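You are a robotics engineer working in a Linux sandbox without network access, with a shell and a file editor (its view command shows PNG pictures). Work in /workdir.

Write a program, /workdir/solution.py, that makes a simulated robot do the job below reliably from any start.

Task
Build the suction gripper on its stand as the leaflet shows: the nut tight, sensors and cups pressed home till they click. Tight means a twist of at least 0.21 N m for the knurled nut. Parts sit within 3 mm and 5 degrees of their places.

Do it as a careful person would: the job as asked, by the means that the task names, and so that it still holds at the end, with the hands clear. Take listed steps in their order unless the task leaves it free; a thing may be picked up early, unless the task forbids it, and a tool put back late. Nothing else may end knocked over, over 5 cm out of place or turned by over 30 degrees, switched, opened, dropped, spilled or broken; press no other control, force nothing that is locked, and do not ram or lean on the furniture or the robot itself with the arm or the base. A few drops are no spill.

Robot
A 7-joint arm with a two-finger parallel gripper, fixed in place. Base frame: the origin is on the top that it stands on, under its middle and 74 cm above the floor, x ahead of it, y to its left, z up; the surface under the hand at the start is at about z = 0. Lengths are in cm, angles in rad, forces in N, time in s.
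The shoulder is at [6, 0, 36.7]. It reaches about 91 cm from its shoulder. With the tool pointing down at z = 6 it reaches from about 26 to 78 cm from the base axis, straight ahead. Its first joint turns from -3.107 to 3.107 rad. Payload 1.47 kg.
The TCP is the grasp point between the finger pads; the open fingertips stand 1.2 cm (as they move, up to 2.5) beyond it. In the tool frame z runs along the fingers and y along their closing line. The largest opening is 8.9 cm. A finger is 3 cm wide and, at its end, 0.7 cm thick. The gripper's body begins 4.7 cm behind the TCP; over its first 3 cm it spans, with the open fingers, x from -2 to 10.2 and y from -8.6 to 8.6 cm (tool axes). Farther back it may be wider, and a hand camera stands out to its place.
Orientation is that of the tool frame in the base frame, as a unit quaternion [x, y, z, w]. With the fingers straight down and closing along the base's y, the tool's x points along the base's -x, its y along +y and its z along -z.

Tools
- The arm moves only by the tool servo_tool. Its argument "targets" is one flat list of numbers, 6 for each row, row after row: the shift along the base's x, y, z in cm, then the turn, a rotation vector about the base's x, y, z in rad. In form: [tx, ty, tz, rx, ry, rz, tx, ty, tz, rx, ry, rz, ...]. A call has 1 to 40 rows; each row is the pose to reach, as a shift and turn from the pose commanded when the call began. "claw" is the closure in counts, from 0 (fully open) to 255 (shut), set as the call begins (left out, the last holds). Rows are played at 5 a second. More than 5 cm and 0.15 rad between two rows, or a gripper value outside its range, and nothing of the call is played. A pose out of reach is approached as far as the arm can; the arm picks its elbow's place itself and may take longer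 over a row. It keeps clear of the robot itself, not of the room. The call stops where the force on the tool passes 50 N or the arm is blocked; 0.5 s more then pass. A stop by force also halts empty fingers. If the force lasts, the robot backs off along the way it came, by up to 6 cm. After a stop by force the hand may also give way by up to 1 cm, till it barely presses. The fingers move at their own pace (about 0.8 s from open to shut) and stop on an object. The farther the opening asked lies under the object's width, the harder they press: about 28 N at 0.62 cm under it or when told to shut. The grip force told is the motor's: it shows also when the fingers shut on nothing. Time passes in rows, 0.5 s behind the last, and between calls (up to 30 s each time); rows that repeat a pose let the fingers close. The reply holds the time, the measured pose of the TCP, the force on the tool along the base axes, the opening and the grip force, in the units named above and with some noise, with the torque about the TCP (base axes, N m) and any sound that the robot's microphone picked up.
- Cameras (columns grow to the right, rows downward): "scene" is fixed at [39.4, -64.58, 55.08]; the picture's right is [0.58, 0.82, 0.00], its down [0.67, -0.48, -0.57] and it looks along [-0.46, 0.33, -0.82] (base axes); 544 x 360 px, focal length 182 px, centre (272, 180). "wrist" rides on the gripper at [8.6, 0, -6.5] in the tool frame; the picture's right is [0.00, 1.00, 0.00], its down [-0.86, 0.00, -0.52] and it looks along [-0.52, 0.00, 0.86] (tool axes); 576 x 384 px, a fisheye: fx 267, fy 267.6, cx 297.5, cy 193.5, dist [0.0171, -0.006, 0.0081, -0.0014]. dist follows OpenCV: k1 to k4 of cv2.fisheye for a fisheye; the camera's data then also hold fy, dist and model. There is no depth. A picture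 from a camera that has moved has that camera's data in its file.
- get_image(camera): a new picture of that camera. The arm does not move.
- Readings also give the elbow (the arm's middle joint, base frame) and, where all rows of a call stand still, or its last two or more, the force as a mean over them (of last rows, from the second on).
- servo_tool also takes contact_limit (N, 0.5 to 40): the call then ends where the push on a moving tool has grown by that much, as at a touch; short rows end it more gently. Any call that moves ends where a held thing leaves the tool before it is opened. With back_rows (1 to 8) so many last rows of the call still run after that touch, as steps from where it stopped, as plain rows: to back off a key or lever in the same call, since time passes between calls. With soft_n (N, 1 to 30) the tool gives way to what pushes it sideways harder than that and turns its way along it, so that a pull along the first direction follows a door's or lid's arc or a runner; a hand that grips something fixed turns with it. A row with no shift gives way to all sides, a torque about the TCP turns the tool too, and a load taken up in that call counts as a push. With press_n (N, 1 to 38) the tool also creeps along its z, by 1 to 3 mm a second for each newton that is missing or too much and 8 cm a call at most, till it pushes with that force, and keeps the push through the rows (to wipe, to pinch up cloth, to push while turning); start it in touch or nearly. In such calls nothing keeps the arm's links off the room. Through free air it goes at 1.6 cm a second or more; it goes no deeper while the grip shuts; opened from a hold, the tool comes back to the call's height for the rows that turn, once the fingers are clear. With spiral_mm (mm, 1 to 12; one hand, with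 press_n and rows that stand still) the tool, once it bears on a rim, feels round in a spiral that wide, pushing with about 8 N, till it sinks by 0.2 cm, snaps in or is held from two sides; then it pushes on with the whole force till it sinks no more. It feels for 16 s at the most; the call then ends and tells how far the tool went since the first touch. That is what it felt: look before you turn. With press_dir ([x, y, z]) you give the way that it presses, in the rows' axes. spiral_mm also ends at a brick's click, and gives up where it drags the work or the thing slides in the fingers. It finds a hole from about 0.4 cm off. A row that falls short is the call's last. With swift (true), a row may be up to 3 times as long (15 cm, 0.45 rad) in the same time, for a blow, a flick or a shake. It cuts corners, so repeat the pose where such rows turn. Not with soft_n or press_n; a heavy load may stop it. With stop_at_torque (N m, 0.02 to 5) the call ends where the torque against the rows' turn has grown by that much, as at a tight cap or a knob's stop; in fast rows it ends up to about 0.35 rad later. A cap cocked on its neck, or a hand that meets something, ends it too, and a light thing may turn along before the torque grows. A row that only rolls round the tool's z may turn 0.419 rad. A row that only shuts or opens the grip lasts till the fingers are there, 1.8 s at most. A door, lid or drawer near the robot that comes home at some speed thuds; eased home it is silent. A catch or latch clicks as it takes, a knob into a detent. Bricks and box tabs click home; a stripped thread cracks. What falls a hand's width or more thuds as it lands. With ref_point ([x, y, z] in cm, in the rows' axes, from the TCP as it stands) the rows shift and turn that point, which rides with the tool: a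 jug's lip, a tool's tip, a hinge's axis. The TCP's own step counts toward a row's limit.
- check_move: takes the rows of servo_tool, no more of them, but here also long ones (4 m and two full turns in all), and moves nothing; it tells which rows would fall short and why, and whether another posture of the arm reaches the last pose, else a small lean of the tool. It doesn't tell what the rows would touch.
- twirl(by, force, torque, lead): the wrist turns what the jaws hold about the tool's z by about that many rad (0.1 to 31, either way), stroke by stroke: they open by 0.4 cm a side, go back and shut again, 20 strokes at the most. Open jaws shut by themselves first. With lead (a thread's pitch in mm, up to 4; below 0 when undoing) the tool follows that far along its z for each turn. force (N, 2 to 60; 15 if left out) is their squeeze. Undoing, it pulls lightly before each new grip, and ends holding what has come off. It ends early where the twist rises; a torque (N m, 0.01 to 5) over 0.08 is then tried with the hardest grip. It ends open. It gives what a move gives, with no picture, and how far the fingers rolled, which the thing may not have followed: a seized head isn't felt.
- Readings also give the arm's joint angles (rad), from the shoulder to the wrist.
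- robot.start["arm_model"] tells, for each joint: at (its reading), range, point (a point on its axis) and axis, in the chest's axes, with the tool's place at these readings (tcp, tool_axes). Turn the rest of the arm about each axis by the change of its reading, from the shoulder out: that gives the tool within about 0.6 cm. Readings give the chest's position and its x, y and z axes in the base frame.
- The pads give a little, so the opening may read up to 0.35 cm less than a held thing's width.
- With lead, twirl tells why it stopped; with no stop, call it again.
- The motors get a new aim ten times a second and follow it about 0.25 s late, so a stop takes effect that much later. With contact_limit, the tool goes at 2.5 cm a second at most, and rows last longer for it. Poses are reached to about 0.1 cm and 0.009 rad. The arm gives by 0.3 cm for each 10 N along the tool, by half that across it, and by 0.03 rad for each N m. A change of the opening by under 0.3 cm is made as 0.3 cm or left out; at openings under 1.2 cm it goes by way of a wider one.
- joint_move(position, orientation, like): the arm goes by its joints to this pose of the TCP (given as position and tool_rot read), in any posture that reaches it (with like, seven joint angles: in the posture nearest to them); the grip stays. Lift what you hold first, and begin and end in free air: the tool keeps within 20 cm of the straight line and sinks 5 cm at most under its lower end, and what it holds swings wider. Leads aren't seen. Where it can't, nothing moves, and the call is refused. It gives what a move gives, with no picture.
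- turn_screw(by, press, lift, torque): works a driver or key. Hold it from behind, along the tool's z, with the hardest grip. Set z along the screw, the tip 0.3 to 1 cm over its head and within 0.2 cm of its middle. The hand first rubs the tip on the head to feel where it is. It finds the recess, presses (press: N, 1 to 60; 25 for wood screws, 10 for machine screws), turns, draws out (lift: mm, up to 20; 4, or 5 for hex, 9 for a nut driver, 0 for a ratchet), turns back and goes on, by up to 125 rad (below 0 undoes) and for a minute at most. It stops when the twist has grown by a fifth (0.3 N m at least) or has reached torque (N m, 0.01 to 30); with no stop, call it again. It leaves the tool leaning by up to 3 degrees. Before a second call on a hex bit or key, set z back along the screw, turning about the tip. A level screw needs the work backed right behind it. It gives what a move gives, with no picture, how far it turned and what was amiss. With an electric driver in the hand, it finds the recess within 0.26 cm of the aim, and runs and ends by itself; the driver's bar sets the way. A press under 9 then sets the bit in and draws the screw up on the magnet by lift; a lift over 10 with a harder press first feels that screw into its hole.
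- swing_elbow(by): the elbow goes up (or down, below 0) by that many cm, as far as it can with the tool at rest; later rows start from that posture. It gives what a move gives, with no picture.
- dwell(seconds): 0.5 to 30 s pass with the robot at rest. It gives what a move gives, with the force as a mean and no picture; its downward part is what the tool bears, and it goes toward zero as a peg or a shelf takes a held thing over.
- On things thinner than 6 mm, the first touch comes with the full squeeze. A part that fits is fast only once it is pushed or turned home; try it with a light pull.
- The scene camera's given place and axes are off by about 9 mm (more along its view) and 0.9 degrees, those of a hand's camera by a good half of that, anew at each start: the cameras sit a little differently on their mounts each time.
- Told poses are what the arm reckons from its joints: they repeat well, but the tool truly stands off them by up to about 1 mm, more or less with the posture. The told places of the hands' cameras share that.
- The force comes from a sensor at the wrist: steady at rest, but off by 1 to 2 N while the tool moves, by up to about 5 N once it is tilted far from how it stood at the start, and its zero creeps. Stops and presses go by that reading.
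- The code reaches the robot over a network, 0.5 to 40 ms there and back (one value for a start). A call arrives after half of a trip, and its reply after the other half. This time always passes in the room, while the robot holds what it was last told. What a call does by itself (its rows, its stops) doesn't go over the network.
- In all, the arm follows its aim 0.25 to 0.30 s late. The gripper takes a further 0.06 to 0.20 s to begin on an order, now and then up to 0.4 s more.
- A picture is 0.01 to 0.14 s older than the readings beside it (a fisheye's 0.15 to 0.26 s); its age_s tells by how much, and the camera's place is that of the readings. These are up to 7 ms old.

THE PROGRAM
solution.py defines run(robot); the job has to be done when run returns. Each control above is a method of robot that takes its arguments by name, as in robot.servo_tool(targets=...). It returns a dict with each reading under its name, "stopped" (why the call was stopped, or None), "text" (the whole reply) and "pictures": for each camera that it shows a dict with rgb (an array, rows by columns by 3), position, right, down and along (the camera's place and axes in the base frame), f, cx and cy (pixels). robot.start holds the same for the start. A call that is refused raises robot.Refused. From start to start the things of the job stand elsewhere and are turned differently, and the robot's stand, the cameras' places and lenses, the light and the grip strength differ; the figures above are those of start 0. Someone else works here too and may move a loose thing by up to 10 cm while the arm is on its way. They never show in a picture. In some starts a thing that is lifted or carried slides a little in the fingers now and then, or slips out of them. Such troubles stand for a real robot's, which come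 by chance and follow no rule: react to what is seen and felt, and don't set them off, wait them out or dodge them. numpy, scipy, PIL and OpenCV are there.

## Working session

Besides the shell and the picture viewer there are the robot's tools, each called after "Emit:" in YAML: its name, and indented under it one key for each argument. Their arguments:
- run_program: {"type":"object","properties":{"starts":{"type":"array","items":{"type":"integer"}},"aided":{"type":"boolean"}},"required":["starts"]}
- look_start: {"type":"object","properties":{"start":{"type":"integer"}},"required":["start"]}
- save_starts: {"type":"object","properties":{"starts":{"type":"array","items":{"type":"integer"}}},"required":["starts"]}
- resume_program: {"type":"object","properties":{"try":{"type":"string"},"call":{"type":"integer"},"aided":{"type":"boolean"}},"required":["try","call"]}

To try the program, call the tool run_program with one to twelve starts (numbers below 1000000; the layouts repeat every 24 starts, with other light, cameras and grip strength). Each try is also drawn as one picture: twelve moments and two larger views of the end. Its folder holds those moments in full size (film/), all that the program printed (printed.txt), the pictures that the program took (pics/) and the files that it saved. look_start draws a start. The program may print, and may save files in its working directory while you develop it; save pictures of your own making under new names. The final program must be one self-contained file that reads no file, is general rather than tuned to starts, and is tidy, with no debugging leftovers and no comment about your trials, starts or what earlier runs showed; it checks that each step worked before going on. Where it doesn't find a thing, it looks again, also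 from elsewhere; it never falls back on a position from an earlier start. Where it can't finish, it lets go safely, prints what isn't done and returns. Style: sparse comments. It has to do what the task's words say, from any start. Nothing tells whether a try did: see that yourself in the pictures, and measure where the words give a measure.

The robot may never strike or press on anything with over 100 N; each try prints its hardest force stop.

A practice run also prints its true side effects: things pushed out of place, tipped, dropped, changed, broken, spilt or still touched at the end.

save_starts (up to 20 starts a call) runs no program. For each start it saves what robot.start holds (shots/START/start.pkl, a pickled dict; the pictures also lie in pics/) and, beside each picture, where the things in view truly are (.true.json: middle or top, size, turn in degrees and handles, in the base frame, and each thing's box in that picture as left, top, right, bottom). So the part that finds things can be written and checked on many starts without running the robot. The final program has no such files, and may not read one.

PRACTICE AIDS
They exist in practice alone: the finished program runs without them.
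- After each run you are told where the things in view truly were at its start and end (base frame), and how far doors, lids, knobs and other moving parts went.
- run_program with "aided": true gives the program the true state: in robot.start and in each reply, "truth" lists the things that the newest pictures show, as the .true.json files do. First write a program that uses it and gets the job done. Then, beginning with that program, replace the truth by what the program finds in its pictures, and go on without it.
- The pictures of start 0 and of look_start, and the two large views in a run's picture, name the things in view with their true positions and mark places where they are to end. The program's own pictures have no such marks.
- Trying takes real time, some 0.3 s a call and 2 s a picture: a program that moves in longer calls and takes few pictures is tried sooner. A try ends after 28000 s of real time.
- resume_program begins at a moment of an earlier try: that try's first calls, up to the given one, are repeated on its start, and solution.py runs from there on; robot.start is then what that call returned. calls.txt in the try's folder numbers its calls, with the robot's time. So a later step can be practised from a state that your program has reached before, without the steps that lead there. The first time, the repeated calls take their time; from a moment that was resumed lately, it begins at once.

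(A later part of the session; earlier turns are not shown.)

```bash
cd /workdir; sed -n 1,420p src/70_job.py
```

```text
# ---------------------------------------------------------------- the job

# The steps of the leaflet: the part, what it goes on, and its seat there.
STEPS = ([('carrier', 'stand', (0, 0, BLOCK_TOP))] + [('stem', 'carrier', (x, y, 0.07)) for x, y in CORNERS]
         + [('guide', 'carrier', (0, 0, 2.4)), ('nut', 'guide', (0, 0, 0.8))]
         + [('sensor', 'guide', (x, y, -0.17)) for x, y in GROMMETS]
         + [('cup', 'guide', (x, y, 3.2)) for x, y in CORNERS])
# How far above its seat a part can first touch, and how far above it it may rest once it is in its hole.
ENTRY = {'carrier': (4.55, 0.3), 'stem': (0.93, 0.35), 'guide': (4.0, 0.3), 'nut': (1.35, 1.0), 'sensor': (1.2, 0.6),
         'cup': (0.78, 0.4)}
# Where to look, in the stand's axes, from how far, and how the camera is turned.
SURVEY = [(0, 0, 24, 1.5), (-14, 9, 32, 1.0), (-36, 2, 32, 0), (-18, -10, 32, -0.7), (0, -2, 24, -1.5),
          (13, -16, 32, -0.7), (33, -14, 32, 0), (33, 9, 32, 0), (13, 8, 30, 0.7)]
NUT_TORQUE = 0.3
LEAST_NUT_TORQUE = 0.25
THREAD_MM = 1.25
MOST_PUSH = 30
# How far the arm gives across the tool for each newton; giving way by that much keeps a push straight.
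SIDE_GIVE = 0.015


class Builder:
    def __init__(self, robot):
        self.robot, self.world = robot, World()
        self.arm = Arm(robot, self.world)
        self.planner = Planner(self.world, self.arm.chain)
        self.searches, self.imprint, self.released, self.cleared = 0, None, None, []

    @property
    def to_do(self):
        return [step for step in STEPS if step not in self.world.mounted]

    def seat(self, step):
        """The body that a step's part goes on, and the part's pose there; None while that body is not mounted."""
        base = next((b for b in (self.world.stand, *self.world.mounted.values()) if b.kind == step[1]), None)
        return base and (base, base.T @ pose(step[2]))

    def build(self):
        self.persist(self.find_place)
        self.persist(self.clear_stand)
        for _ in range(2 * len(STEPS)):
            if self.to_do:
                self.persist(lambda: self.mount(self.to_do[0]))

    def persist(self, action):
        """Repeats an action till it tells that it is through, and sorts things out after each mishap."""
        trouble, mishaps = None, 0
        for _ in range(30):
            try:
                if trouble:
                    self.recover(trouble.where)
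                    trouble = None
                through = action()
                self.arm.chain.barred.clear()
                if through:
                    return
            except Mishap as mishap:
                trouble, mishaps = mishap, mishaps + 1
                if mishaps > 11:
                    break
                print(f'{mishap}; trying again')
        raise trouble or Mishap('no part could be brought into reach')

    # ------------------------------------------------------------ looking

    def find_place(self):
        arm, world = self.arm, self.world
        views = [arm.look()]
        for turn in (0, 1.5, -1.5, 0.7):
            world.stand = stand = find_stand(views)
            if stand:
                views += arm.look_at(stand.T[:3, 3], 44, turn)
                stand = find_stand(views)
                if stand and merit(stand) > 0.35 and find_leaflet(stand.T, views).score > 0.4:
                    break
            views += arm.look_at(unvisited(views), 46, -turn)
        else:
            world.stand = None
            raise Mishap('the stand was not found')
        world.stand, world.holder, world.loose = stand, None, []
        world.find_bounds(views)
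        views += self.survey()
        arm.mount = calibrate([stand], views, world.things, arm.mount)
        world.find_bounds(views)
        world.find_frames(views)
        arm.mount = calibrate([b for b in world.things if b.kind in ('stand', *FRAMES)], views, world.things, arm.mount)
        world.find_small(views)
        debug_world(self, views)  # DEBUG
        if any(map(world.lacking, COUNTS)):
            self.search()
        return True

    def survey(self, turned=0.0):
        return [view for x, y, distance, turn in SURVEY
                for view in self.arm.look_at(apply(self.world.stand.T, (x, y, 0)), distance, wrap(turn + turned))]

    def look_round(self, point, distance, count=3):
        turns = np.linspace(-1.3, 1.3, count) + 0.3 * np.sin(self.searches)
        return [view for turn in turns for view in self.arm.look_at(point, distance, turn, (0, 0.7, 0.35))]

    def search(self, where=None):
        """Looks near a place, then all over the table and round the stand, till no part is lacking."""
        world, views = self.world, []
        self.searches += 1
        for stage in ('near', 'table', 'stand')[where is None:]:
            self.mind_frames()
            if stage == 'near':
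                views += self.look_round(where * (1, 1, 0), 28)
            elif stage == 'table':
                views += self.survey((0.6, -0.6, 1.2)[self.searches % 3])
                world.find_bounds(views)
            else:
                for k, at in enumerate(ring(8, 2, 5)):
                    views += self.arm.look_at(apply(world.stand.T, at), 22, wrap(1.26 * k + self.searches) / 2, (0.7, 0.35))
            world.update(views, [(step[0], self.seat(step)[1]) for step in self.to_do if self.seat(step)])
            if not any(map(world.lacking, COUNTS)):
                break
        self.mind_frames()
        debug_world(self, views)  # DEBUG

    def mind_frames(self):
        """Keeps the hand high while a frame may stand up somewhere unseen."""
        self.arm.cruise = HIGH_CRUISE if any(map(self.world.lacking, FRAMES)) else CRUISE

    def refind(self, part):
        """Fixes a part's place from close by, and checks that its neighbours have stayed."""
        world, views = self.world, [self.arm.look()]
        for other in world.loose + [world.holder] * bool(world.holder):
            if other is not part and np.linalg.norm(other.centre - part.centre) < 18 and world.has_left(other, views):
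                raise Mishap(f'a {other.kind} has moved', other.centre)
        if not world.confirms(part, views):
            say(f'   doubt@{self.robot.n} {part.score:.2f} {part.seen}')  # DEBUG
            views += self.look_round(part.centre, 22, 2)
            if not world.confirms(part, views, True):
                world.loose.remove(part)
                world.ghosts.append(part)
                raise Mishap(f'the {part.kind} is not where it was', part.centre)

    def learn_hold(self):
        """Notes how a small part looks in the fingers while it still rests where it was."""
        arm, part, view = self.arm, self.arm.held, self.arm.look()
        level = from_axes(0 * Z, np.cross(arm.tool[:3, 1], Z), Z)[:3, :3]
        was = part.T  # DEBUG
        fit(part, [view], self.world.things, (0.1, 0.1, 0.02, 0.002, 0.005, 0), (4, 3, 2, 2), level)
        say(f'   learn@{self.robot.n} {(inv(arm.tool) @ part.T - inv(arm.tool) @ was)[:3, 3].round(2)} {part.score:.2f} {part.seen}', truly(self.robot.truth, part))  # DEBUG
        arm.hold = inv(arm.tool) @ part.T
        if part.seen * part.score > 6:
            self.imprint = Match(view, part, self.world.things)
            self.imprint.search(3)

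    def check_hold(self, view):
        """Finds how the part sits in the fingers, where it may have slid down, been pushed up or swung."""
        arm, part = self.arm, self.arm.held
        axes, pads = arm.tool[:3, :3], apply(arm.tool, 1.8 * Z)
        spread = (0.2, 0.05, 0.2, 0.005, 0.06, 0.02) if part.kind in FRAMES else (0.06, 0.03, 0.08, 0.002, 0.015, 0)

        def fitted(drop, swing):
            T = shifted(nudged(part.T, np.r_[0 * Z, swing * Y], pads, axes), -drop * Z)
            return fit(Body(part.kind, T), [view], self.world.things, spread, (4, 3, 2, 2), axes, pads, self.imprint)

        best = firm = fitted(0, 0)
        slid = firm  # DEBUG
        if merit(firm) < (0.5 if part.kind == 'cup' else 0.75):
            swings = (0, 0.07, -0.07, 0.14, -0.14) if self.imprint and part.kind in ('stem', 'sensor') else (0,)
            drops = np.arange(-0.5, 1.1 if part.kind in FRAMES else 1.8, 0.25)
            slid = max((fitted(drop, swing) for drop in drops for swing in swings), key=merit)
            if merit(slid) > max(merit(firm) + 0.15, 0.38 if self.imprint and firm.seen else 0.45):
                best = slid
        debug_hold(self, firm, slid, best)  # DEBUG
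        part.T, arm.hold = best.T, inv(arm.tool) @ best.T

    # ------------------------------------------------------------ handling

    def approach(self, part, plan):
        """Brings the fingers to a part by the grasp that plan gives; returns that grasp, or None where there is none."""
        arm = self.arm
        for _ in range(3):
            grasp = plan(part)
            if grasp is None:
                return None
            say(f' take {part.kind} {fmt(part.T)} by {fmt(grasp.tool)} open {grasp.opening:.1f} cost {grasp.cost:.2f} legs {len(grasp.way)}', grasp.place is not None and fmt(grasp.place))  # DEBUG
            arm.set_width(grasp.opening)
            arm.travel(grasp.way[-1])
            before = part.T
            self.refind(part)
            change = part.T @ inv(before)
            debug_part(self, part, 'seen')  # DEBUG
            if np.linalg.norm(apply(change, grasp.point) - grasp.point) < 0.4 and np.trace(change[:3, :3]) > 2.98:
                break
        else:
            raise Mishap(f'the {part.kind} does not lie still', part.centre)
        way = [change @ T for T in grasp.way]
        if arm.off(grasp.way[-1]) > 1:
            arm.travel(way[-1])
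        for k in range(len(way) - 2, -1, -1):
            if arm.creep(way[k], 5) > 0.3:
                self.back_out(way[k + 1:])
                arm.chain.barred.append(way[0])
                raise Mishap(f'the way to the {part.kind} is blocked', part.centre)
        arm.line(way[0], rest=1)
        return replace(grasp, way=way, point=apply(change, grasp.point))

    def take(self, part, plan):
        """Grips and lifts a part; returns the grasp, or None where plan has none."""
        arm, grasp = self.arm, self.approach(part, plan)
        if grasp is None:
            return None
        arm.set_width(0)
        if not 0.6 * grasp.width < arm.width < pinched(part, arm.tool, grasp.width) + 0.3:
            say('   width', arm.width)  # DEBUG
            arm.set_width(grasp.opening)
            self.back_out(grasp.way[1:])
            raise Mishap(f'the grip on the {part.kind} failed', part.centre)
        point = apply(inv(arm.tool), grasp.point)
        arm.held, arm.hold = part, pose(-point[1] * Y) @ inv(arm.tool) @ part.T
        part.T = arm.tool @ arm.hold
        self.world.loose.remove(part)
        say('   width', arm.width, 'point', point.round(2))  # DEBUG
        self.imprint = None
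        if part.kind not in FRAMES:
            self.learn_hold()
        self.back_out(grasp.way[1:])
        return grasp

    def rake_out(self, part):
        """Pushes or drags a part that can't be gripped toward the open, if the fingers can get at it."""
        arm, stroke = self.arm, self.approach(part, self.planner.stroke)
        if stroke is None:
            return
        by = (stroke.place - stroke.tool)[:3, 3]
        say('   stroke', by.round(2))  # DEBUG
        if by[2] < -0.1:
            arm.creep(shifted(arm.tool, -0.8 * Z), 2, 0.2)
            arm.shift(by * (1, 1, 0), step=0.15, press_n=3, press_dir=[0, 0, -1], soft_n=8)
        else:
            arm.creep(shifted(arm.tool, by), 9)
        self.back_out([shifted(T, (arm.tool - stroke.way[0])[:3, 3] * (1, 1, 0)) for T in stroke.way])
        arm.chain.barred.append(stroke.way[0])
        self.world.loose.remove(part)
        raise Mishap(f'the {part.kind} had to be raked out', part.centre)

    def back_out(self, way):
        for T in way:
            self.arm.line(T, step=1.5)

    def let_go(self):
        arm = self.arm
        part, arm.held = arm.held, None
        arm.set_width(min(max(arm.width, pinched(part, arm.tool, arm.width)) + 1.4, OPEN))

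    def rise(self, least=0.0):
        arm = self.arm
        arm.shift(max(least, arm.cruise + 0.3 - arm.lowest(arm.tool)) * Z, step=1.5, rest=2)

    def put_down(self, place):
        """Sets the held part on the table, with the tool about at place."""
        arm, world, part = self.arm, self.world, self.arm.held
        arm.travel(shifted(place, (CRUISE + 0.3) * Z))
        view, planned = arm.look(), lean_in_hand(arm.tool, part)
        at = apply(place @ arm.hold, part.shape.centre) * (1, 1, 0)
        self.check_hold(view)
        if not world.is_bare(at, view, part):
            raise Mishap('the place on the table is taken')
        pitch = np.arcsin(place[2, 0]) + np.clip(wrap(lean_in_hand(arm.tool, part) - planned), -0.15, 0.15)
        place = self.planner.set_down(part, arm.hold, arm.width, at, heading(place[:3, 0]), pitch)[0]
        arm.line(shifted(place, 2.2 * Z))
        if arm.creep(shifted(place, -0.4 * Z), 3, 0.2) > 0.7 and not arm.stopped:
            arm.chain.barred.append(place)
            raise Mishap('the arm cannot get down to the table')
        say(f'   put down short {arm.tool[2, 3] - place[2, 3]:.2f}')  # DEBUG
        self.let_go()
        part.T = settled(part)
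        self.rise(apply(part.T, part.shape.skin)[:, 2].max() + 2 - arm.lowest(arm.tool))
        world.loose.append(part)
        self.refind(part)
        debug_part(self, part, 'put')  # DEBUG

    def move_aside(self, part):
        grasp = self.take(part, self.planner.aside)
        if grasp:
            self.put_down(grasp.place)
        return bool(grasp)

    def put_back(self):
        """Sets whatever the hand holds down in the open."""
        arm, part = self.arm, self.arm.held
        lean = lean_in_hand(arm.tool, part)
        for pitch in (lean, lean - np.pi / 2, lean + np.pi / 2, 0):
            place = self.planner.place(part, Grasp(arm.tool, pinched(part, arm.tool, arm.width), None, 0), wrap(pitch), {})
            if place is not None and -0.95 < wrap(pitch) < 1.25:
                return self.put_down(place)
        raise Mishap(f'there is no room for the {part.kind}')

    def recover(self, where):
        self.rise(2)
        if self.arm.held:
            self.put_back()
        elif self.world.table is not None:
            self.arm.set_width(OPEN)
            self.search(where)

    def clear_stand(self):
        """Moves one of the parts away that the growing gripper would shut in; tells whether none is left."""
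        world, frames, built = self.world, {'stand': self.world.stand.T}, []
        for kind, base, seat in STEPS:
            built.append(Body(kind, frames[base] @ pose(seat)))
            frames[kind] = built[-1].T
        for part in sorted((b for b in world.loose if b.kind != 'carrier'), key=lambda b: -b.centre[2]):
            gap = min(b.gap(apply(part.T, part.shape.skin), 11) for b in built)
            world.planned = built
            shut_in = gap < 1 or (gap < 11 and not self.planner.direct(part))
            world.planned = []
            if shut_in and self.move_aside(part):
                return False
        return True

    # ------------------------------------------------------------ mounting

    def mount(self, step):
        """Mounts a step's part, or else brings one nearer to a grasp; tells whether it is mounted."""
        world, kind = self.world, step[0]
        base, seat = self.seat(step)
        parts = sorted((b for b in world.loose if b.kind == kind), key=lambda b: np.linalg.norm((b.T - seat)[:3, 3]))
        if not parts:
            world.ghosts = [b for b in world.ghosts if b.kind != kind]
            raise Mishap(f'no {kind} was found')
        in_line = kind not in FRAMES or abs(parts[0].T[:3, 0] @ seat[:3, 1]) < 0.1
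        seated = np.linalg.norm((parts[0].T - seat)[:3, 3]) < 0.3 and tilt(parts[0]) < 0.1 and in_line
        if seated and (self.released == step or kind in ('stem', 'guide', 'nut')):
            if kind == 'nut':
                self.arm.set_width(4.2)
                self.arm.travel(pitched(seat[:3, 3] + 9 * Z, azimuth(seat[:, 3])))
                self.tighten(parts[0], seat[2, 3])
                self.rise(5)
            world.loose.remove(parts[0])
            world.mounted[step] = parts[0]
            return True
        if kind == 'guide':
            self.check_stems(base)
        for part in parts:
            if self.take(part, self.planner.direct):
                self.insert(part, base, pose(step[2]))
                self.released = step
                self.confirm(part)
                world.mounted[step] = part
                return True
        if not any(map(self.move_aside, parts)):
            self.set_free(parts)
        return False

    def set_free(self, parts):
        """Looks closer at parts that can't be gripped; then moves a neighbour away, or else rakes one of them out."""
        world = self.world
        for part in parts:
            self.arm.look_at(part.centre, 22)
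            self.refind(part)
        near = [b for b in world.loose if any(np.linalg.norm(b.centre - part.centre) < 12 for part in parts)]
        for body in parts + [b for b in near if b not in parts + self.cleared]:
            if self.move_aside(body):
                self.cleared.append(body)
                return
        for part in parts:
            self.rake_out(part)
        self.arm.chain.barred.clear()
        world.ghosts += parts
        world.loose = [b for b in world.loose if b not in parts]
        raise Mishap(f'no {parts[0].kind} can be gripped', parts[0].centre)

    def check_stems(self, carrier):
        """Makes sure that all stems still stand in their holes before the guide goes over them."""
        views = self.look_round(carrier.centre, 24, 2)
        if any(b.kind == 'stem' and self.world.has_left(b, views) for b in self.world.mounted.values()):
            raise Mishap('a stem has left its hole', carrier.centre)

    def insert(self, part, base, seat):
        arm, world = self.arm, self.world
        entry, inside = ENTRY[part.kind]
        hover = entry + 2.0
        for _ in range(3):
            arm.travel(shifted(self.planner.over(part, arm.hold, base.T @ seat, hover), hover * Z))
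            view = arm.look()
            self.check_hold(view)
            was = base.T  # DEBUG
            fit(base, [view], world.things + [part], (0.15, 0.15, 0.04, 0, 0, 0.012), (4, 3, 2, 2))
            say(f'   base moved {(base.T - was)[:3, 3].round(2)} {np.degrees(turn_between(was, base.T)[2]):.2f} score {base.score:.2f} {base.seen}')  # DEBUG
            goal, clicks = self.planner.over(part, arm.hold, base.T @ seat, hover), arm.clicks
            if arm.creep(shifted(goal, (entry + 0.7) * Z), 4, 0.3) < 0.3:
                arm.line(shifted(goal, (entry + 0.6) * Z), rest=2)
            if self.sink(goal, inside):
                break
            arm.shift((goal[2, 3] + hover - arm.tool[2, 3]) * Z, step=0.5)
        else:
            raise Mishap(f'the {part.kind} does not go in')
        self.let_go()
        if part.kind == 'nut':
            self.tighten(part, apply(base.T, seat[:3, 3])[2])
        part.T = pose(apply(base.T, seat[:3, 3]), heading(base.T[:3, 0]) * Z)
        if part.kind in ('sensor', 'cup') and arm.clicks == clicks:
            self.press(part)
        self.rise(5)

    def sink(self, goal, inside):
        """Lowers the part into its hole, feeling for it where it lands on the rim."""
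        arm = self.arm
        for k in range(4):
            arm.creep(shifted(arm.tool, (goal[2, 3] - 0.3 - arm.tool[2, 3]) * Z), 4, 0.25)
            short = arm.tool[2, 3] - goal[2, 3]
            say(f'   sink short {short:.2f} off {(arm.tool - goal)[:2, 3].round(2)}')  # DEBUG
            if short < inside or k == 3:
                break
            arm.shift(0 * Z, rest=2, press_n=8, spiral_mm=3.5, press_dir=[0, 0, -1])
            if arm.tool[2, 3] - goal[2, 3] > short - 0.25:
                break
        return arm.tool[2, 3] - goal[2, 3] < inside

    def press(self, part):
        """Pushes on the part's top with the shut fingers, harder step by step, till it clicks."""
        arm, clicks = self.arm, self.arm.clicks
```

```bash
cd /workdir; sed -n 420,500p src/70_job.py; cat src/60_plan.py
```

```text
        arm, clicks = self.arm, self.arm.clicks
        top = pitched(part.T[:3, 3] + (part.shape.hi[2] + tip_depth(0)) * Z, heading(arm.tool[:3, 0]))
        arm.shift((top[2, 3] + 1.2 - arm.tool[2, 3]) * Z, step=1.5)
        arm.set_width(0)
        arm.line(shifted(top, Z), rest=2)
        zero = arm.force
        if arm.creep(shifted(top, -0.8 * Z), 3, 0.25) < 0.3:
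            raise Mishap(f'the {part.kind} is not in its seat', part.centre)
        say(f'   touch {(arm.tool - top)[:3, 3].round(2)} zero {zero}')  # DEBUG
        for _ in range(12):
            if arm.clicks > clicks or arm.force[2] - zero[2] > MOST_PUSH:
                break
            arm.shift(SIDE_GIVE * (arm.force - zero) * (1, 1, 0) - 0.25 * Z, rest=1)
        say('   press', arm.clicks > clicks, (arm.force - zero).round(1), (arm.tool - top)[:3, 3].round(2))  # DEBUG
        if arm.clicks == clicks:
            raise Mishap(f'the {part.kind} does not click', part.centre)

    def tighten(self, nut, seat_level):
        """Turns the nut down till the twist has stopped the wrist twice; it squeezes harder once the nut is down."""
        arm, stops = self.arm, 0
        tips = 0.35 + tip_depth(2.7)
        arm.line(pitched(nut.T[:3, 3] + tips * Z, heading(arm.tool[:3, 0])), step=0.5, rest=1)
        for k in range(9):
            if arm.tool[2, 3] < seat_level + tips - 0.15:
                arm.shift((seat_level + tips + 0.1 - arm.tool[2, 3]) * Z, rest=1)
            arm.note(self.robot.twirl(by=3 if stops else 20, lead=THREAD_MM, force=35 if stops or k > 2 else 15,
                                      torque=NUT_TORQUE if k < 4 else LEAST_NUT_TORQUE))
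            stops += 'torque' in (arm.stopped or '')
            if stops == 2:
                say(f'   tight at {arm.tool[2, 3] - seat_level - tips:.2f}')  # DEBUG
                return
        raise Mishap('the nut does not get tight', nut.centre)

    def confirm(self, part):
        """Checks by eye, from up to three sides, that a part sits in its seat."""
        arm, seat, views = self.arm, part.T, []
        for turn in (None, 1.2, -1.2):
            views += [arm.look()] if turn is None else arm.look_at(part.centre, 19, turn, (0, 0.35))
            part.T = seat
            fit(part, views, self.world.things, (0.15, 0.15, 0.03, 0, 0, 0.01 * (part.kind in FRAMES)), (4, 3, 2, 2))
            say(f'   confirm {part.kind} {(part.T - seat)[:3, 3].round(2)} score {part.score:.2f} {part.seen}')  # DEBUG
            debug_part(self, part, 'mounted')  # DEBUG
            if merit(part) > PLAIN[part.kind] and np.linalg.norm((part.T - seat)[:3, 3]) < 0.28:
                return
        raise Mishap(f'the {part.kind} is not in its seat', part.centre)

    def finish(self):
        """Leaves the hand empty and clear of everything."""
        arm = self.arm
        try:
            if arm.held:
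                self.rise(2)
                self.put_back()
        except Mishap as mishap:
            print(mishap)
        if arm.held:
            depth, arm.held = arm.lowest(arm.tool), None
            arm.creep(shifted(arm.tool, -depth * Z))
            arm.set_width(arm.width + 3)
        arm.shift(max(24 - arm.lowest(arm.tool), 0) * Z)


def run(robot):
    robot = Spy(robot)  # DEBUG
    builder = Builder(robot)
    try:
        builder.build()
    except Mishap as mishap:
        print(f'Giving up: {mishap}.')
    builder.finish()
    left = ', '.join(kind for kind, _, _ in builder.to_do)
    print(f'Not mounted: {left}.' if left else 'The gripper is built.')
    debug_end(builder)  # DEBUG


# ---------------------------------------------------------------- grasps

# Where each part may be held: the point, its width there, how far the fingertips reach past it, and the cost.
GRIPS = {'stem': [((0, 0, 4.4), 0.78, 1.1, 0), ((0, 0, 1.62), 1.56, 0.7, 0.6)],
         'sensor': [((0, 0, 3.0), 1.38, 0.9, 0), ((0, 0, 2.3), 1.38, 0.75, 0.3)],
         'cup': [((0, 0, 1.65), 2.58, 1.4, 0), ((0, 0, 1.2), 2.58, 1.0, 0.3), ((0, 0, 1.9), 2.58, 0.7, 0.4)],
         'nut': [((0, 0, 1.0), 2.72, 0.7, 0), ((0, 0, 0.75), 2.72, 0.7, 0.3), ((0, 0, 1.2), 2.72, 0.45, 0.6)]}
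for frame_kind, top, under in (('carrier', 0.7, 0.3), ('guide', 0.6, 0.2)):
    GRIPS[frame_kind] = [((x, y, z), 2.36 if x else 3.58, top - 0.12, bool(x))
                         for x, y in [(0, 0)] + CORNERS for z in (top, under)]
# The lean and the drop from which each part still settles upright.
STEADY = {'stem': (0, 0.1), 'sensor': (0, 0.15), 'cup': (0.3, 0.4), 'nut': (0.3, 0.4)}
SLIMMEST = {'stem': 0.78, 'sensor': 1.38, 'cup': 1.7, 'nut': 1.52}
# The shapes have no holes, so a gap below this tells that one thing passes through the other.
THREADED = -0.25


@dataclass
class Grasp:
    tool: np.ndarray
    width: float
    point: np.ndarray
    cost: float
    neat: bool = True
    opening: float = 0.0
    way: list = None
    place: np.ndarray = None


def lean_in_hand(tool, part):
    """The angle by which the part's axis leans from the tool's back toward its camera."""
    return np.arctan2(part.axis @ tool[:3, 0], -part.axis @ tool[:3, 2])


def pinched(part, tool, width):
    """The width of all that would come between the pads."""
    P = apply(inv(tool) @ part.T, part.shape.skin)
    between = (abs(P[:, 0]) < 1.65) & (P[:, 2] < tip_depth(width) + 0.1)
    return width if part.kind in FRAMES else max(width, 2 * abs(P[between, 1]).max(initial=0))


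def pinches(part):
    """The grips of a part, each with the lines along which the fingers may close, and whether it keeps its pose."""
    level = unit(np.cross(Z, part.axis if 0.1 < tilt(part) < 3.04 else part.centre - SHOULDER))
    turns = np.arange(24) * np.pi / 12
    across = Rotation.from_rotvec(np.outer(turns, part.axis)).apply(unit(level - (level @ part.axis) * part.axis))
    for point, *grip in GRIPS[part.kind]:
        if part.kind in FRAMES:
            yield point, *grip, [y for y in np.outer((1, -1), part.T[:3, int(point[0] == 0)]) if abs(y[2]) < 0.7], True
        else:
            yield point, *grip, [y for y in across if abs(y[2]) < 0.3], True
    if part.kind not in FRAMES and np.sin(tilt(part)) > 0.3:
        lines, spare = Rotation.from_rotvec(np.outer(turns, Z)).apply(level), max(part.shape.centre[2] - 1.1, 0)
        for z in {0, spare, -spare}:
            yield part.shape.centre + z * Z, SLIMMEST[part.kind], 0.9, 1 + 0.3 * abs(z), lines, False


def stations(way):
    """Points along a way, a centimetre apart at the most."""
    return [at for a, b in zip(way, way[1:])
            for at in np.linspace(a[:3, 3], b[:3, 3], int(np.linalg.norm((b - a)[:3, 3])) + 2)[1:]]


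class Planner:
    def __init__(self, world, chain):
        self.world, self.chain = world, chain

    def grasps(self, part, straight=False):
        """All ways to hold a part, or those along its axis, that keep the fingertips off what it rests on."""
        floor = apply(part.T, part.shape.skin)[:, 2].min()
        for local, width, depth, cost, lines, neat in list(pinches(part))[:1 if straight else None]:
            point = apply(part.T, local)
            for y in lines:
                down = unit(y[2] * y - Z)
                turns = [] if straight else [t / 10 for t in range(-7, 13) if t or tilt(part) > 0.1]
                downs = [np.cos(t) * down + np.sin(t) * np.cross(y, down) for t in turns]
                for z in downs + [-part.axis] * bool(tilt(part) < 0.7 and neat):
                    x = np.cross(y, z)
                    turned = abs(wrap(heading(x) - azimuth(point)))
                    effort = (cost + 2 * abs(y[2]) + angle(z, -Z) * (1 + 0.7 * abs(np.sin(turned))) + 0.15 * turned
                              + 2 * abs(np.sin(2 * angle(y, part.axis))) * (not neat))
                    lower = (0, 0.3, 0.6, 0.9, 1.2) + (-0.6, -0.9, -1.2) * (part.kind in FRAMES)
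                    for aside in lower if abs(x[2]) > 0.15 else (0, 0.45, -0.45, 0.9, -0.9):
                        room = point[2] - floor - 0.12 - (1.52 - aside) * abs(x[2]) - abs(y[2]) * (width / 2 + 1.4)
                        past = min(depth, room / -z[2])
                        if past > (0.4 if straight else 0.17 if width < 1 and neat else 0.27):
                            at = point + np.copysign(1, x[2]) * aside * x + (past - tip_depth(width)) * z
                            hold = min(past / min(depth, 0.8), (1.52 - abs(aside)) / 0.8, 1)
                            yield Grasp(from_axes(at, x, z), width, point, effort + 2 * (1 - hold) + 0.4 * abs(aside), neat)

    def ways(self, tool, rise):
        """Ways from a pose up to free air: straight, or first out from under something."""
        yield 0, [tool, shifted(tool, rise * Z)]
        if tool[2, 2] > -0.95:
            yield 0.3, [tool] + [shifted(tool, d) for d in (0.4 * Z, -6 * tool[:3, 2], rise * Z - 6 * tool[:3, 2])]
        out = azimuth(tool[:, 3]) + np.pi * (np.linalg.norm((tool[:3, 3] - SHOULDER)[:2]) > 45)
        for length, lift, turn in itertools.product((4, 9), (2.8, 0.8), (0, 0.8, -0.8, 1.6, -1.6, 3.1)):
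            side = length * np.array([np.cos(out + turn), np.sin(out + turn), 0])
            yield 0.5, [tool] + [shifted(tool, d) for d in (lift * Z, lift * Z + side, rise * Z + side)]

    def free_way(self, part, tool, opening, width, touching=()):
        """A way along which the open hand passes, and the hand with the part gripped at width; with its cost, or None.

        The part may slide straight up along what it touches; those are pairs of a body and its gap."""
        world, hold, skin = self.world, inv(tool) @ part.T, apply(part.T, part.shape.skin)

        def open_gap(T):
            grazes = Body('hand', T, hand_shape(round(opening, 1))).gap(skin, 0.15) < 0.15
            return 0 if grazes else world.clearance(T, opening, skip=[part])

        @lru_cache(None)
        def passing(*at):
            T = shifted(tool, np.array(at) - tool[:3, 3])
            gap, load = open_gap(T), Body(part.kind, T @ hold)
            if gap <= 0 or not width:
                return gap
            guides = touching if np.allclose(at[:2], tool[:2, 3]) else ()
            if any(was > THREADED and load.gap_to(b) < min(was, 0) - 0.2 for b, was in guides):
                return 0
            return min(gap, world.clearance(T, width, (), load, [part] + [b for b, _ in guides]) + 0.2)

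        gap = open_gap(tool)
        q = self.chain.inverse(tool) if gap >= 0.25 else None
        if q is None or world.clearance(tool, width, self.chain.links(q), skip=[part]) < 0.2:
            return None
        for cost, way in self.ways(tool, max(CRUISE + 0.3 - min(skin[:, 2].min(), tool[2, 3] - 2.5), 5)):
            least = gap
            for at in stations(way):
                least = min(least, passing(*at)) if least >= 0.25 else 0
            if least >= 0.25 and all(self.chain.inverse(T, q) is not None for T in way[1:]):
                return cost + 2 * max(0.85 - least, 0) + 0.5 * max(abs(q[6]) - 1.8, 0) + 0.4 * abs(q[4]), way
            if any(was <= THREADED for _, was in touching):
                break
        return None

    def cheapest(self, part, options):
        """The best of some costed grasps, each with the pitch at which to set the part down (None to keep it)."""
        best, places, feasible = None, {}, 0
        gaps = ((b, part.gap_to(b)) for b in self.world.things if b is not part and b.kind != 'holder')
        touching = [(b, gap) for b, gap in gaps if gap < 0.2]
        for cost, grasp, pitch in sorted(options, key=lambda option: option[0]):
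            if best and (cost > best.cost - 0.05 or feasible > 40):
                break
            width = pinched(part, grasp.tool, grasp.width)
            cost += 1.5 * (width > grasp.width + 0.1)
            for more, slack in ((0, 1.5), (0.5, 0.8)):
                found = width + slack < OPEN and self.free_way(part, grasp.tool, width + slack, grasp.width, touching)
                if found and (not best or cost + more + found[0] < best.cost):
                    place = None if pitch is None else self.place(part, grasp, pitch, places)
                    if pitch is None or place is not None:
                        best = replace(grasp, cost=cost + more + found[0], opening=width + slack, way=found[1], place=place)
                if found:
                    feasible += 1
                    break
        return best

    def set_down(self, part, hold, width, at, turn, pitch):
        """The tool's pose that brings a held part's middle over a point of the table, and the part's drop from it."""
        tool = pitched(0 * Z, turn, pitch)
        low = apply(tool @ hold, part.shape.skin)[:, 2].min()
        skin = hand_shape(round(width, 1)).skin
        drop = max(0, low - (apply(tool, skin)[:, 2] - np.where(skin[:, 2] > -3, 0.12, 0.8)).min())
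        return shifted(tool, at - (*apply(tool @ hold, part.shape.centre)[:2], low - drop)), drop

    def place(self, part, grasp, pitch, cache):
        """Where in the open to set a part down, so that the hand gets away and can go on with it later."""
        hold, tool = inv(grasp.tool) @ part.T, pitched(0 * Z, 0, pitch)
        hand, skin = Body('hand', tool, hand_shape(round(grasp.width + 1.4, 1))), apply(tool @ hold, part.shape.skin)
        if min(hand.gap(skin - z * Z) for z in range(8)) < 0.1:
            return None
        if 'spots' not in cache:
            cache['spots'] = self.world.free_spots(part)
        for at, turn in itertools.product(cache['spots'], (0, 0.6, -0.6, 1.57, -1.57)):
            tool = self.set_down(part, hold, grasp.width, at, azimuth(at) + turn, pitch)[0]
            q, laid = self.chain.inverse(tool), Body(part.kind, tool @ hold)
            if (q is None or self.chain.inverse(shifted(tool, 7.5 * Z), q) is None
                    or self.world.clearance(tool, grasp.width + 1.5, self.chain.links(q), laid, [part]) < 0.45):
                continue
            key = (*at, round(heading(laid.axis) / 0.3))
            if 1 < tilt(laid) < 2.1 and key not in cache:
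                was, part.T = part.T, settled(laid)
                cache[key], part.T = self.aside(part, True), was
            if cache.get(key, True):
                return tool
        return None

    def direct(self, part):
        """A grasp along the part's axis, from which it can be mounted."""
        return self.cheapest(part, [(g.cost, g, None) for g in self.grasps(part, True)])

    def aside(self, part, upright_only=False):
        """A grasp and a place that bring the part into the open, and as near to upright as one move can."""
        grasps, now = list(self.grasps(part)), tilt(part)
        steady, fall = STEADY.get(part.kind, (0, 0.25))
        on_side = ((np.pi / 2,), 0.1) if part.kind in FRAMES else ((1.6, 1.8), 0.9)
        aims = [({0, steady}, fall)] + [on_side] * bool(now > 2.2) + [((now,), 0.4)] * bool(now > 0.3)
        for leans, most in aims[:1 if upright_only else None]:
            options = []
            for g, lean in itertools.product(grasps, {s * lean for lean in leans for s in (1, -1)}):
                pitch = wrap(lean_in_hand(g.tool, part) + lean) if g.neat else np.arcsin(g.tool[2, 0])
                if -0.95 < pitch < 1.25 and (g.neat or lean == now):
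                    drop = self.set_down(part, inv(g.tool) @ part.T, g.width, 0 * Z, 0, pitch)[1]
                    if drop < most:
                        options.append((g.cost + max(0.7 * pitch, -pitch) + 3 * drop + 4 * abs(lean), g, pitch))
            best = self.cheapest(part, options)
            if best:
                return best
        return None

    def pushes(self, part):
        """The level directions that are open to a part, each with the room that it gains centimetre by centimetre."""
        others = [b for b in self.world.things + self.world.walls if b is not part]
        skin = apply(part.T, part.shape.skin) + 0.25 * Z

        def room(shift):
            return np.mean([min(b.gap((part.centre + shift + z * Z)[None], 10) for b in others) for z in (0, 3, 6)])

        for k in range(16):
            along, gains = (self.world.stand.T @ pose(turn=k * np.pi / 8 * Z))[:3, 0], []
            while len(gains) < 6 and min(b.gap(skin + (len(gains) + 1) * along) for b in others) > -0.2:
                gains.append(room((len(gains) + 1) * along) - room(0))
            if gains and max(gains) > 0.2:
                yield along, gains

    def stroke(self, part):
        """A stroke of the shut fingers toward the open, behind a part or else on top of it; place is where it ends."""
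        hand, skin, pushes = hand_shape(0.0), apply(part.T, part.shape.skin), list(self.pushes(part))
        level, spare = min(part.centre[2], skin[:, 2].min() + 0.9), max(part.shape.centre[2] - 0.6, 0)
        random, best = np.random.default_rng(len(self.chain.barred)), None

        def clear(tool):
            return self.world.clearance(tool, 0, skip=[part]) >= 0.25

        for k in range(30000 * bool(pushes)):
            if best and k > 5000:
                break
            (along, gains), (side, lean, turn, higher, end) = pushes[k % len(pushes)], random.random(5)
            behind = random.random() < 0.6
            tool = pose(turn=1.1 * lean * np.array([np.cos(7 * side), np.sin(7 * side), 0])) @ pitched(0 * Z, 7 * turn)
            tips = apply(tool, hand.skin[hand.skin[:, 2] > 2])
            aim = part.centre + (2 * end - 1) * spare * part.axis - tips[tips[:, 2] < tips[:, 2].min() + 0.5].mean(0)
            tool = shifted(tool, (*aim[:2], level - 0.4 + 0.9 * higher - tips[:, 2].min()))
            while Body('hand', tool, hand).gap(skin) < 0.3:
                tool = shifted(tool, -0.25 * along if behind else 0.15 * Z)
            path = (shifted(tool, s * along - 0.3 * Z * (not behind)) for s in range(7 if behind else 4))
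            ends = list(zip(gains, list(itertools.takewhile(clear, path))[1:]))
            gain, place = max(ends, key=lambda pair: pair[0], default=(0, None))
            cost = lean + (2 * max(tool[:3, 2] @ -along, 0) + higher if behind else 3) - 2 * np.sqrt(abs(gain))
            if gain > 0.2 and (not best or cost < best.cost) and self.chain.inverse(place) is not None:
                found = self.free_way(part, tool, 0, 0)
                if found and all(clear(shifted(place, at - tool[:3, 3])) for at in stations(found[1])):
                    best = Grasp(tool, 0, part.centre, cost, way=found[1], place=place)
        return best

    def over(self, part, hold, seat, hover):
        """The tool's pose with the held part in its seat, to be reached from a height above."""
        if part.kind in FRAMES:
            turns = (0, np.pi)
        else:
            seat = pose(seat[:3, 3])
            now = heading((seat @ inv(hold))[:3, 0])
            turns = heading(self.world.stand.T[:3, 0]) - now + np.array([0, 0.5, -0.5, 1.1, -1.1, 1.57, -1.57, 2.2, -2.2, 3.14])
        options = []
        for turn in turns:
            tool = seat @ pose(turn=turn * Z) @ inv(hold)
            q = self.chain.inverse(tool)
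            if q is not None and self.chain.inverse(shifted(tool, hover * Z), q) is not None:
                gap = self.world.clearance(shifted(tool, 0.5 * Z), GRIPS[part.kind][0][1] + 1.2, self.chain.links(q))
                options.append((0.1 * len(options) + max(abs(q[6]) - 1.5, 0) + 3 * max(0.5 - gap, 0), tool))
        if not options:
            raise Mishap(f'the seat of the {part.kind} is out of reach')
        return min(options, key=lambda option: option[0])[1]
```

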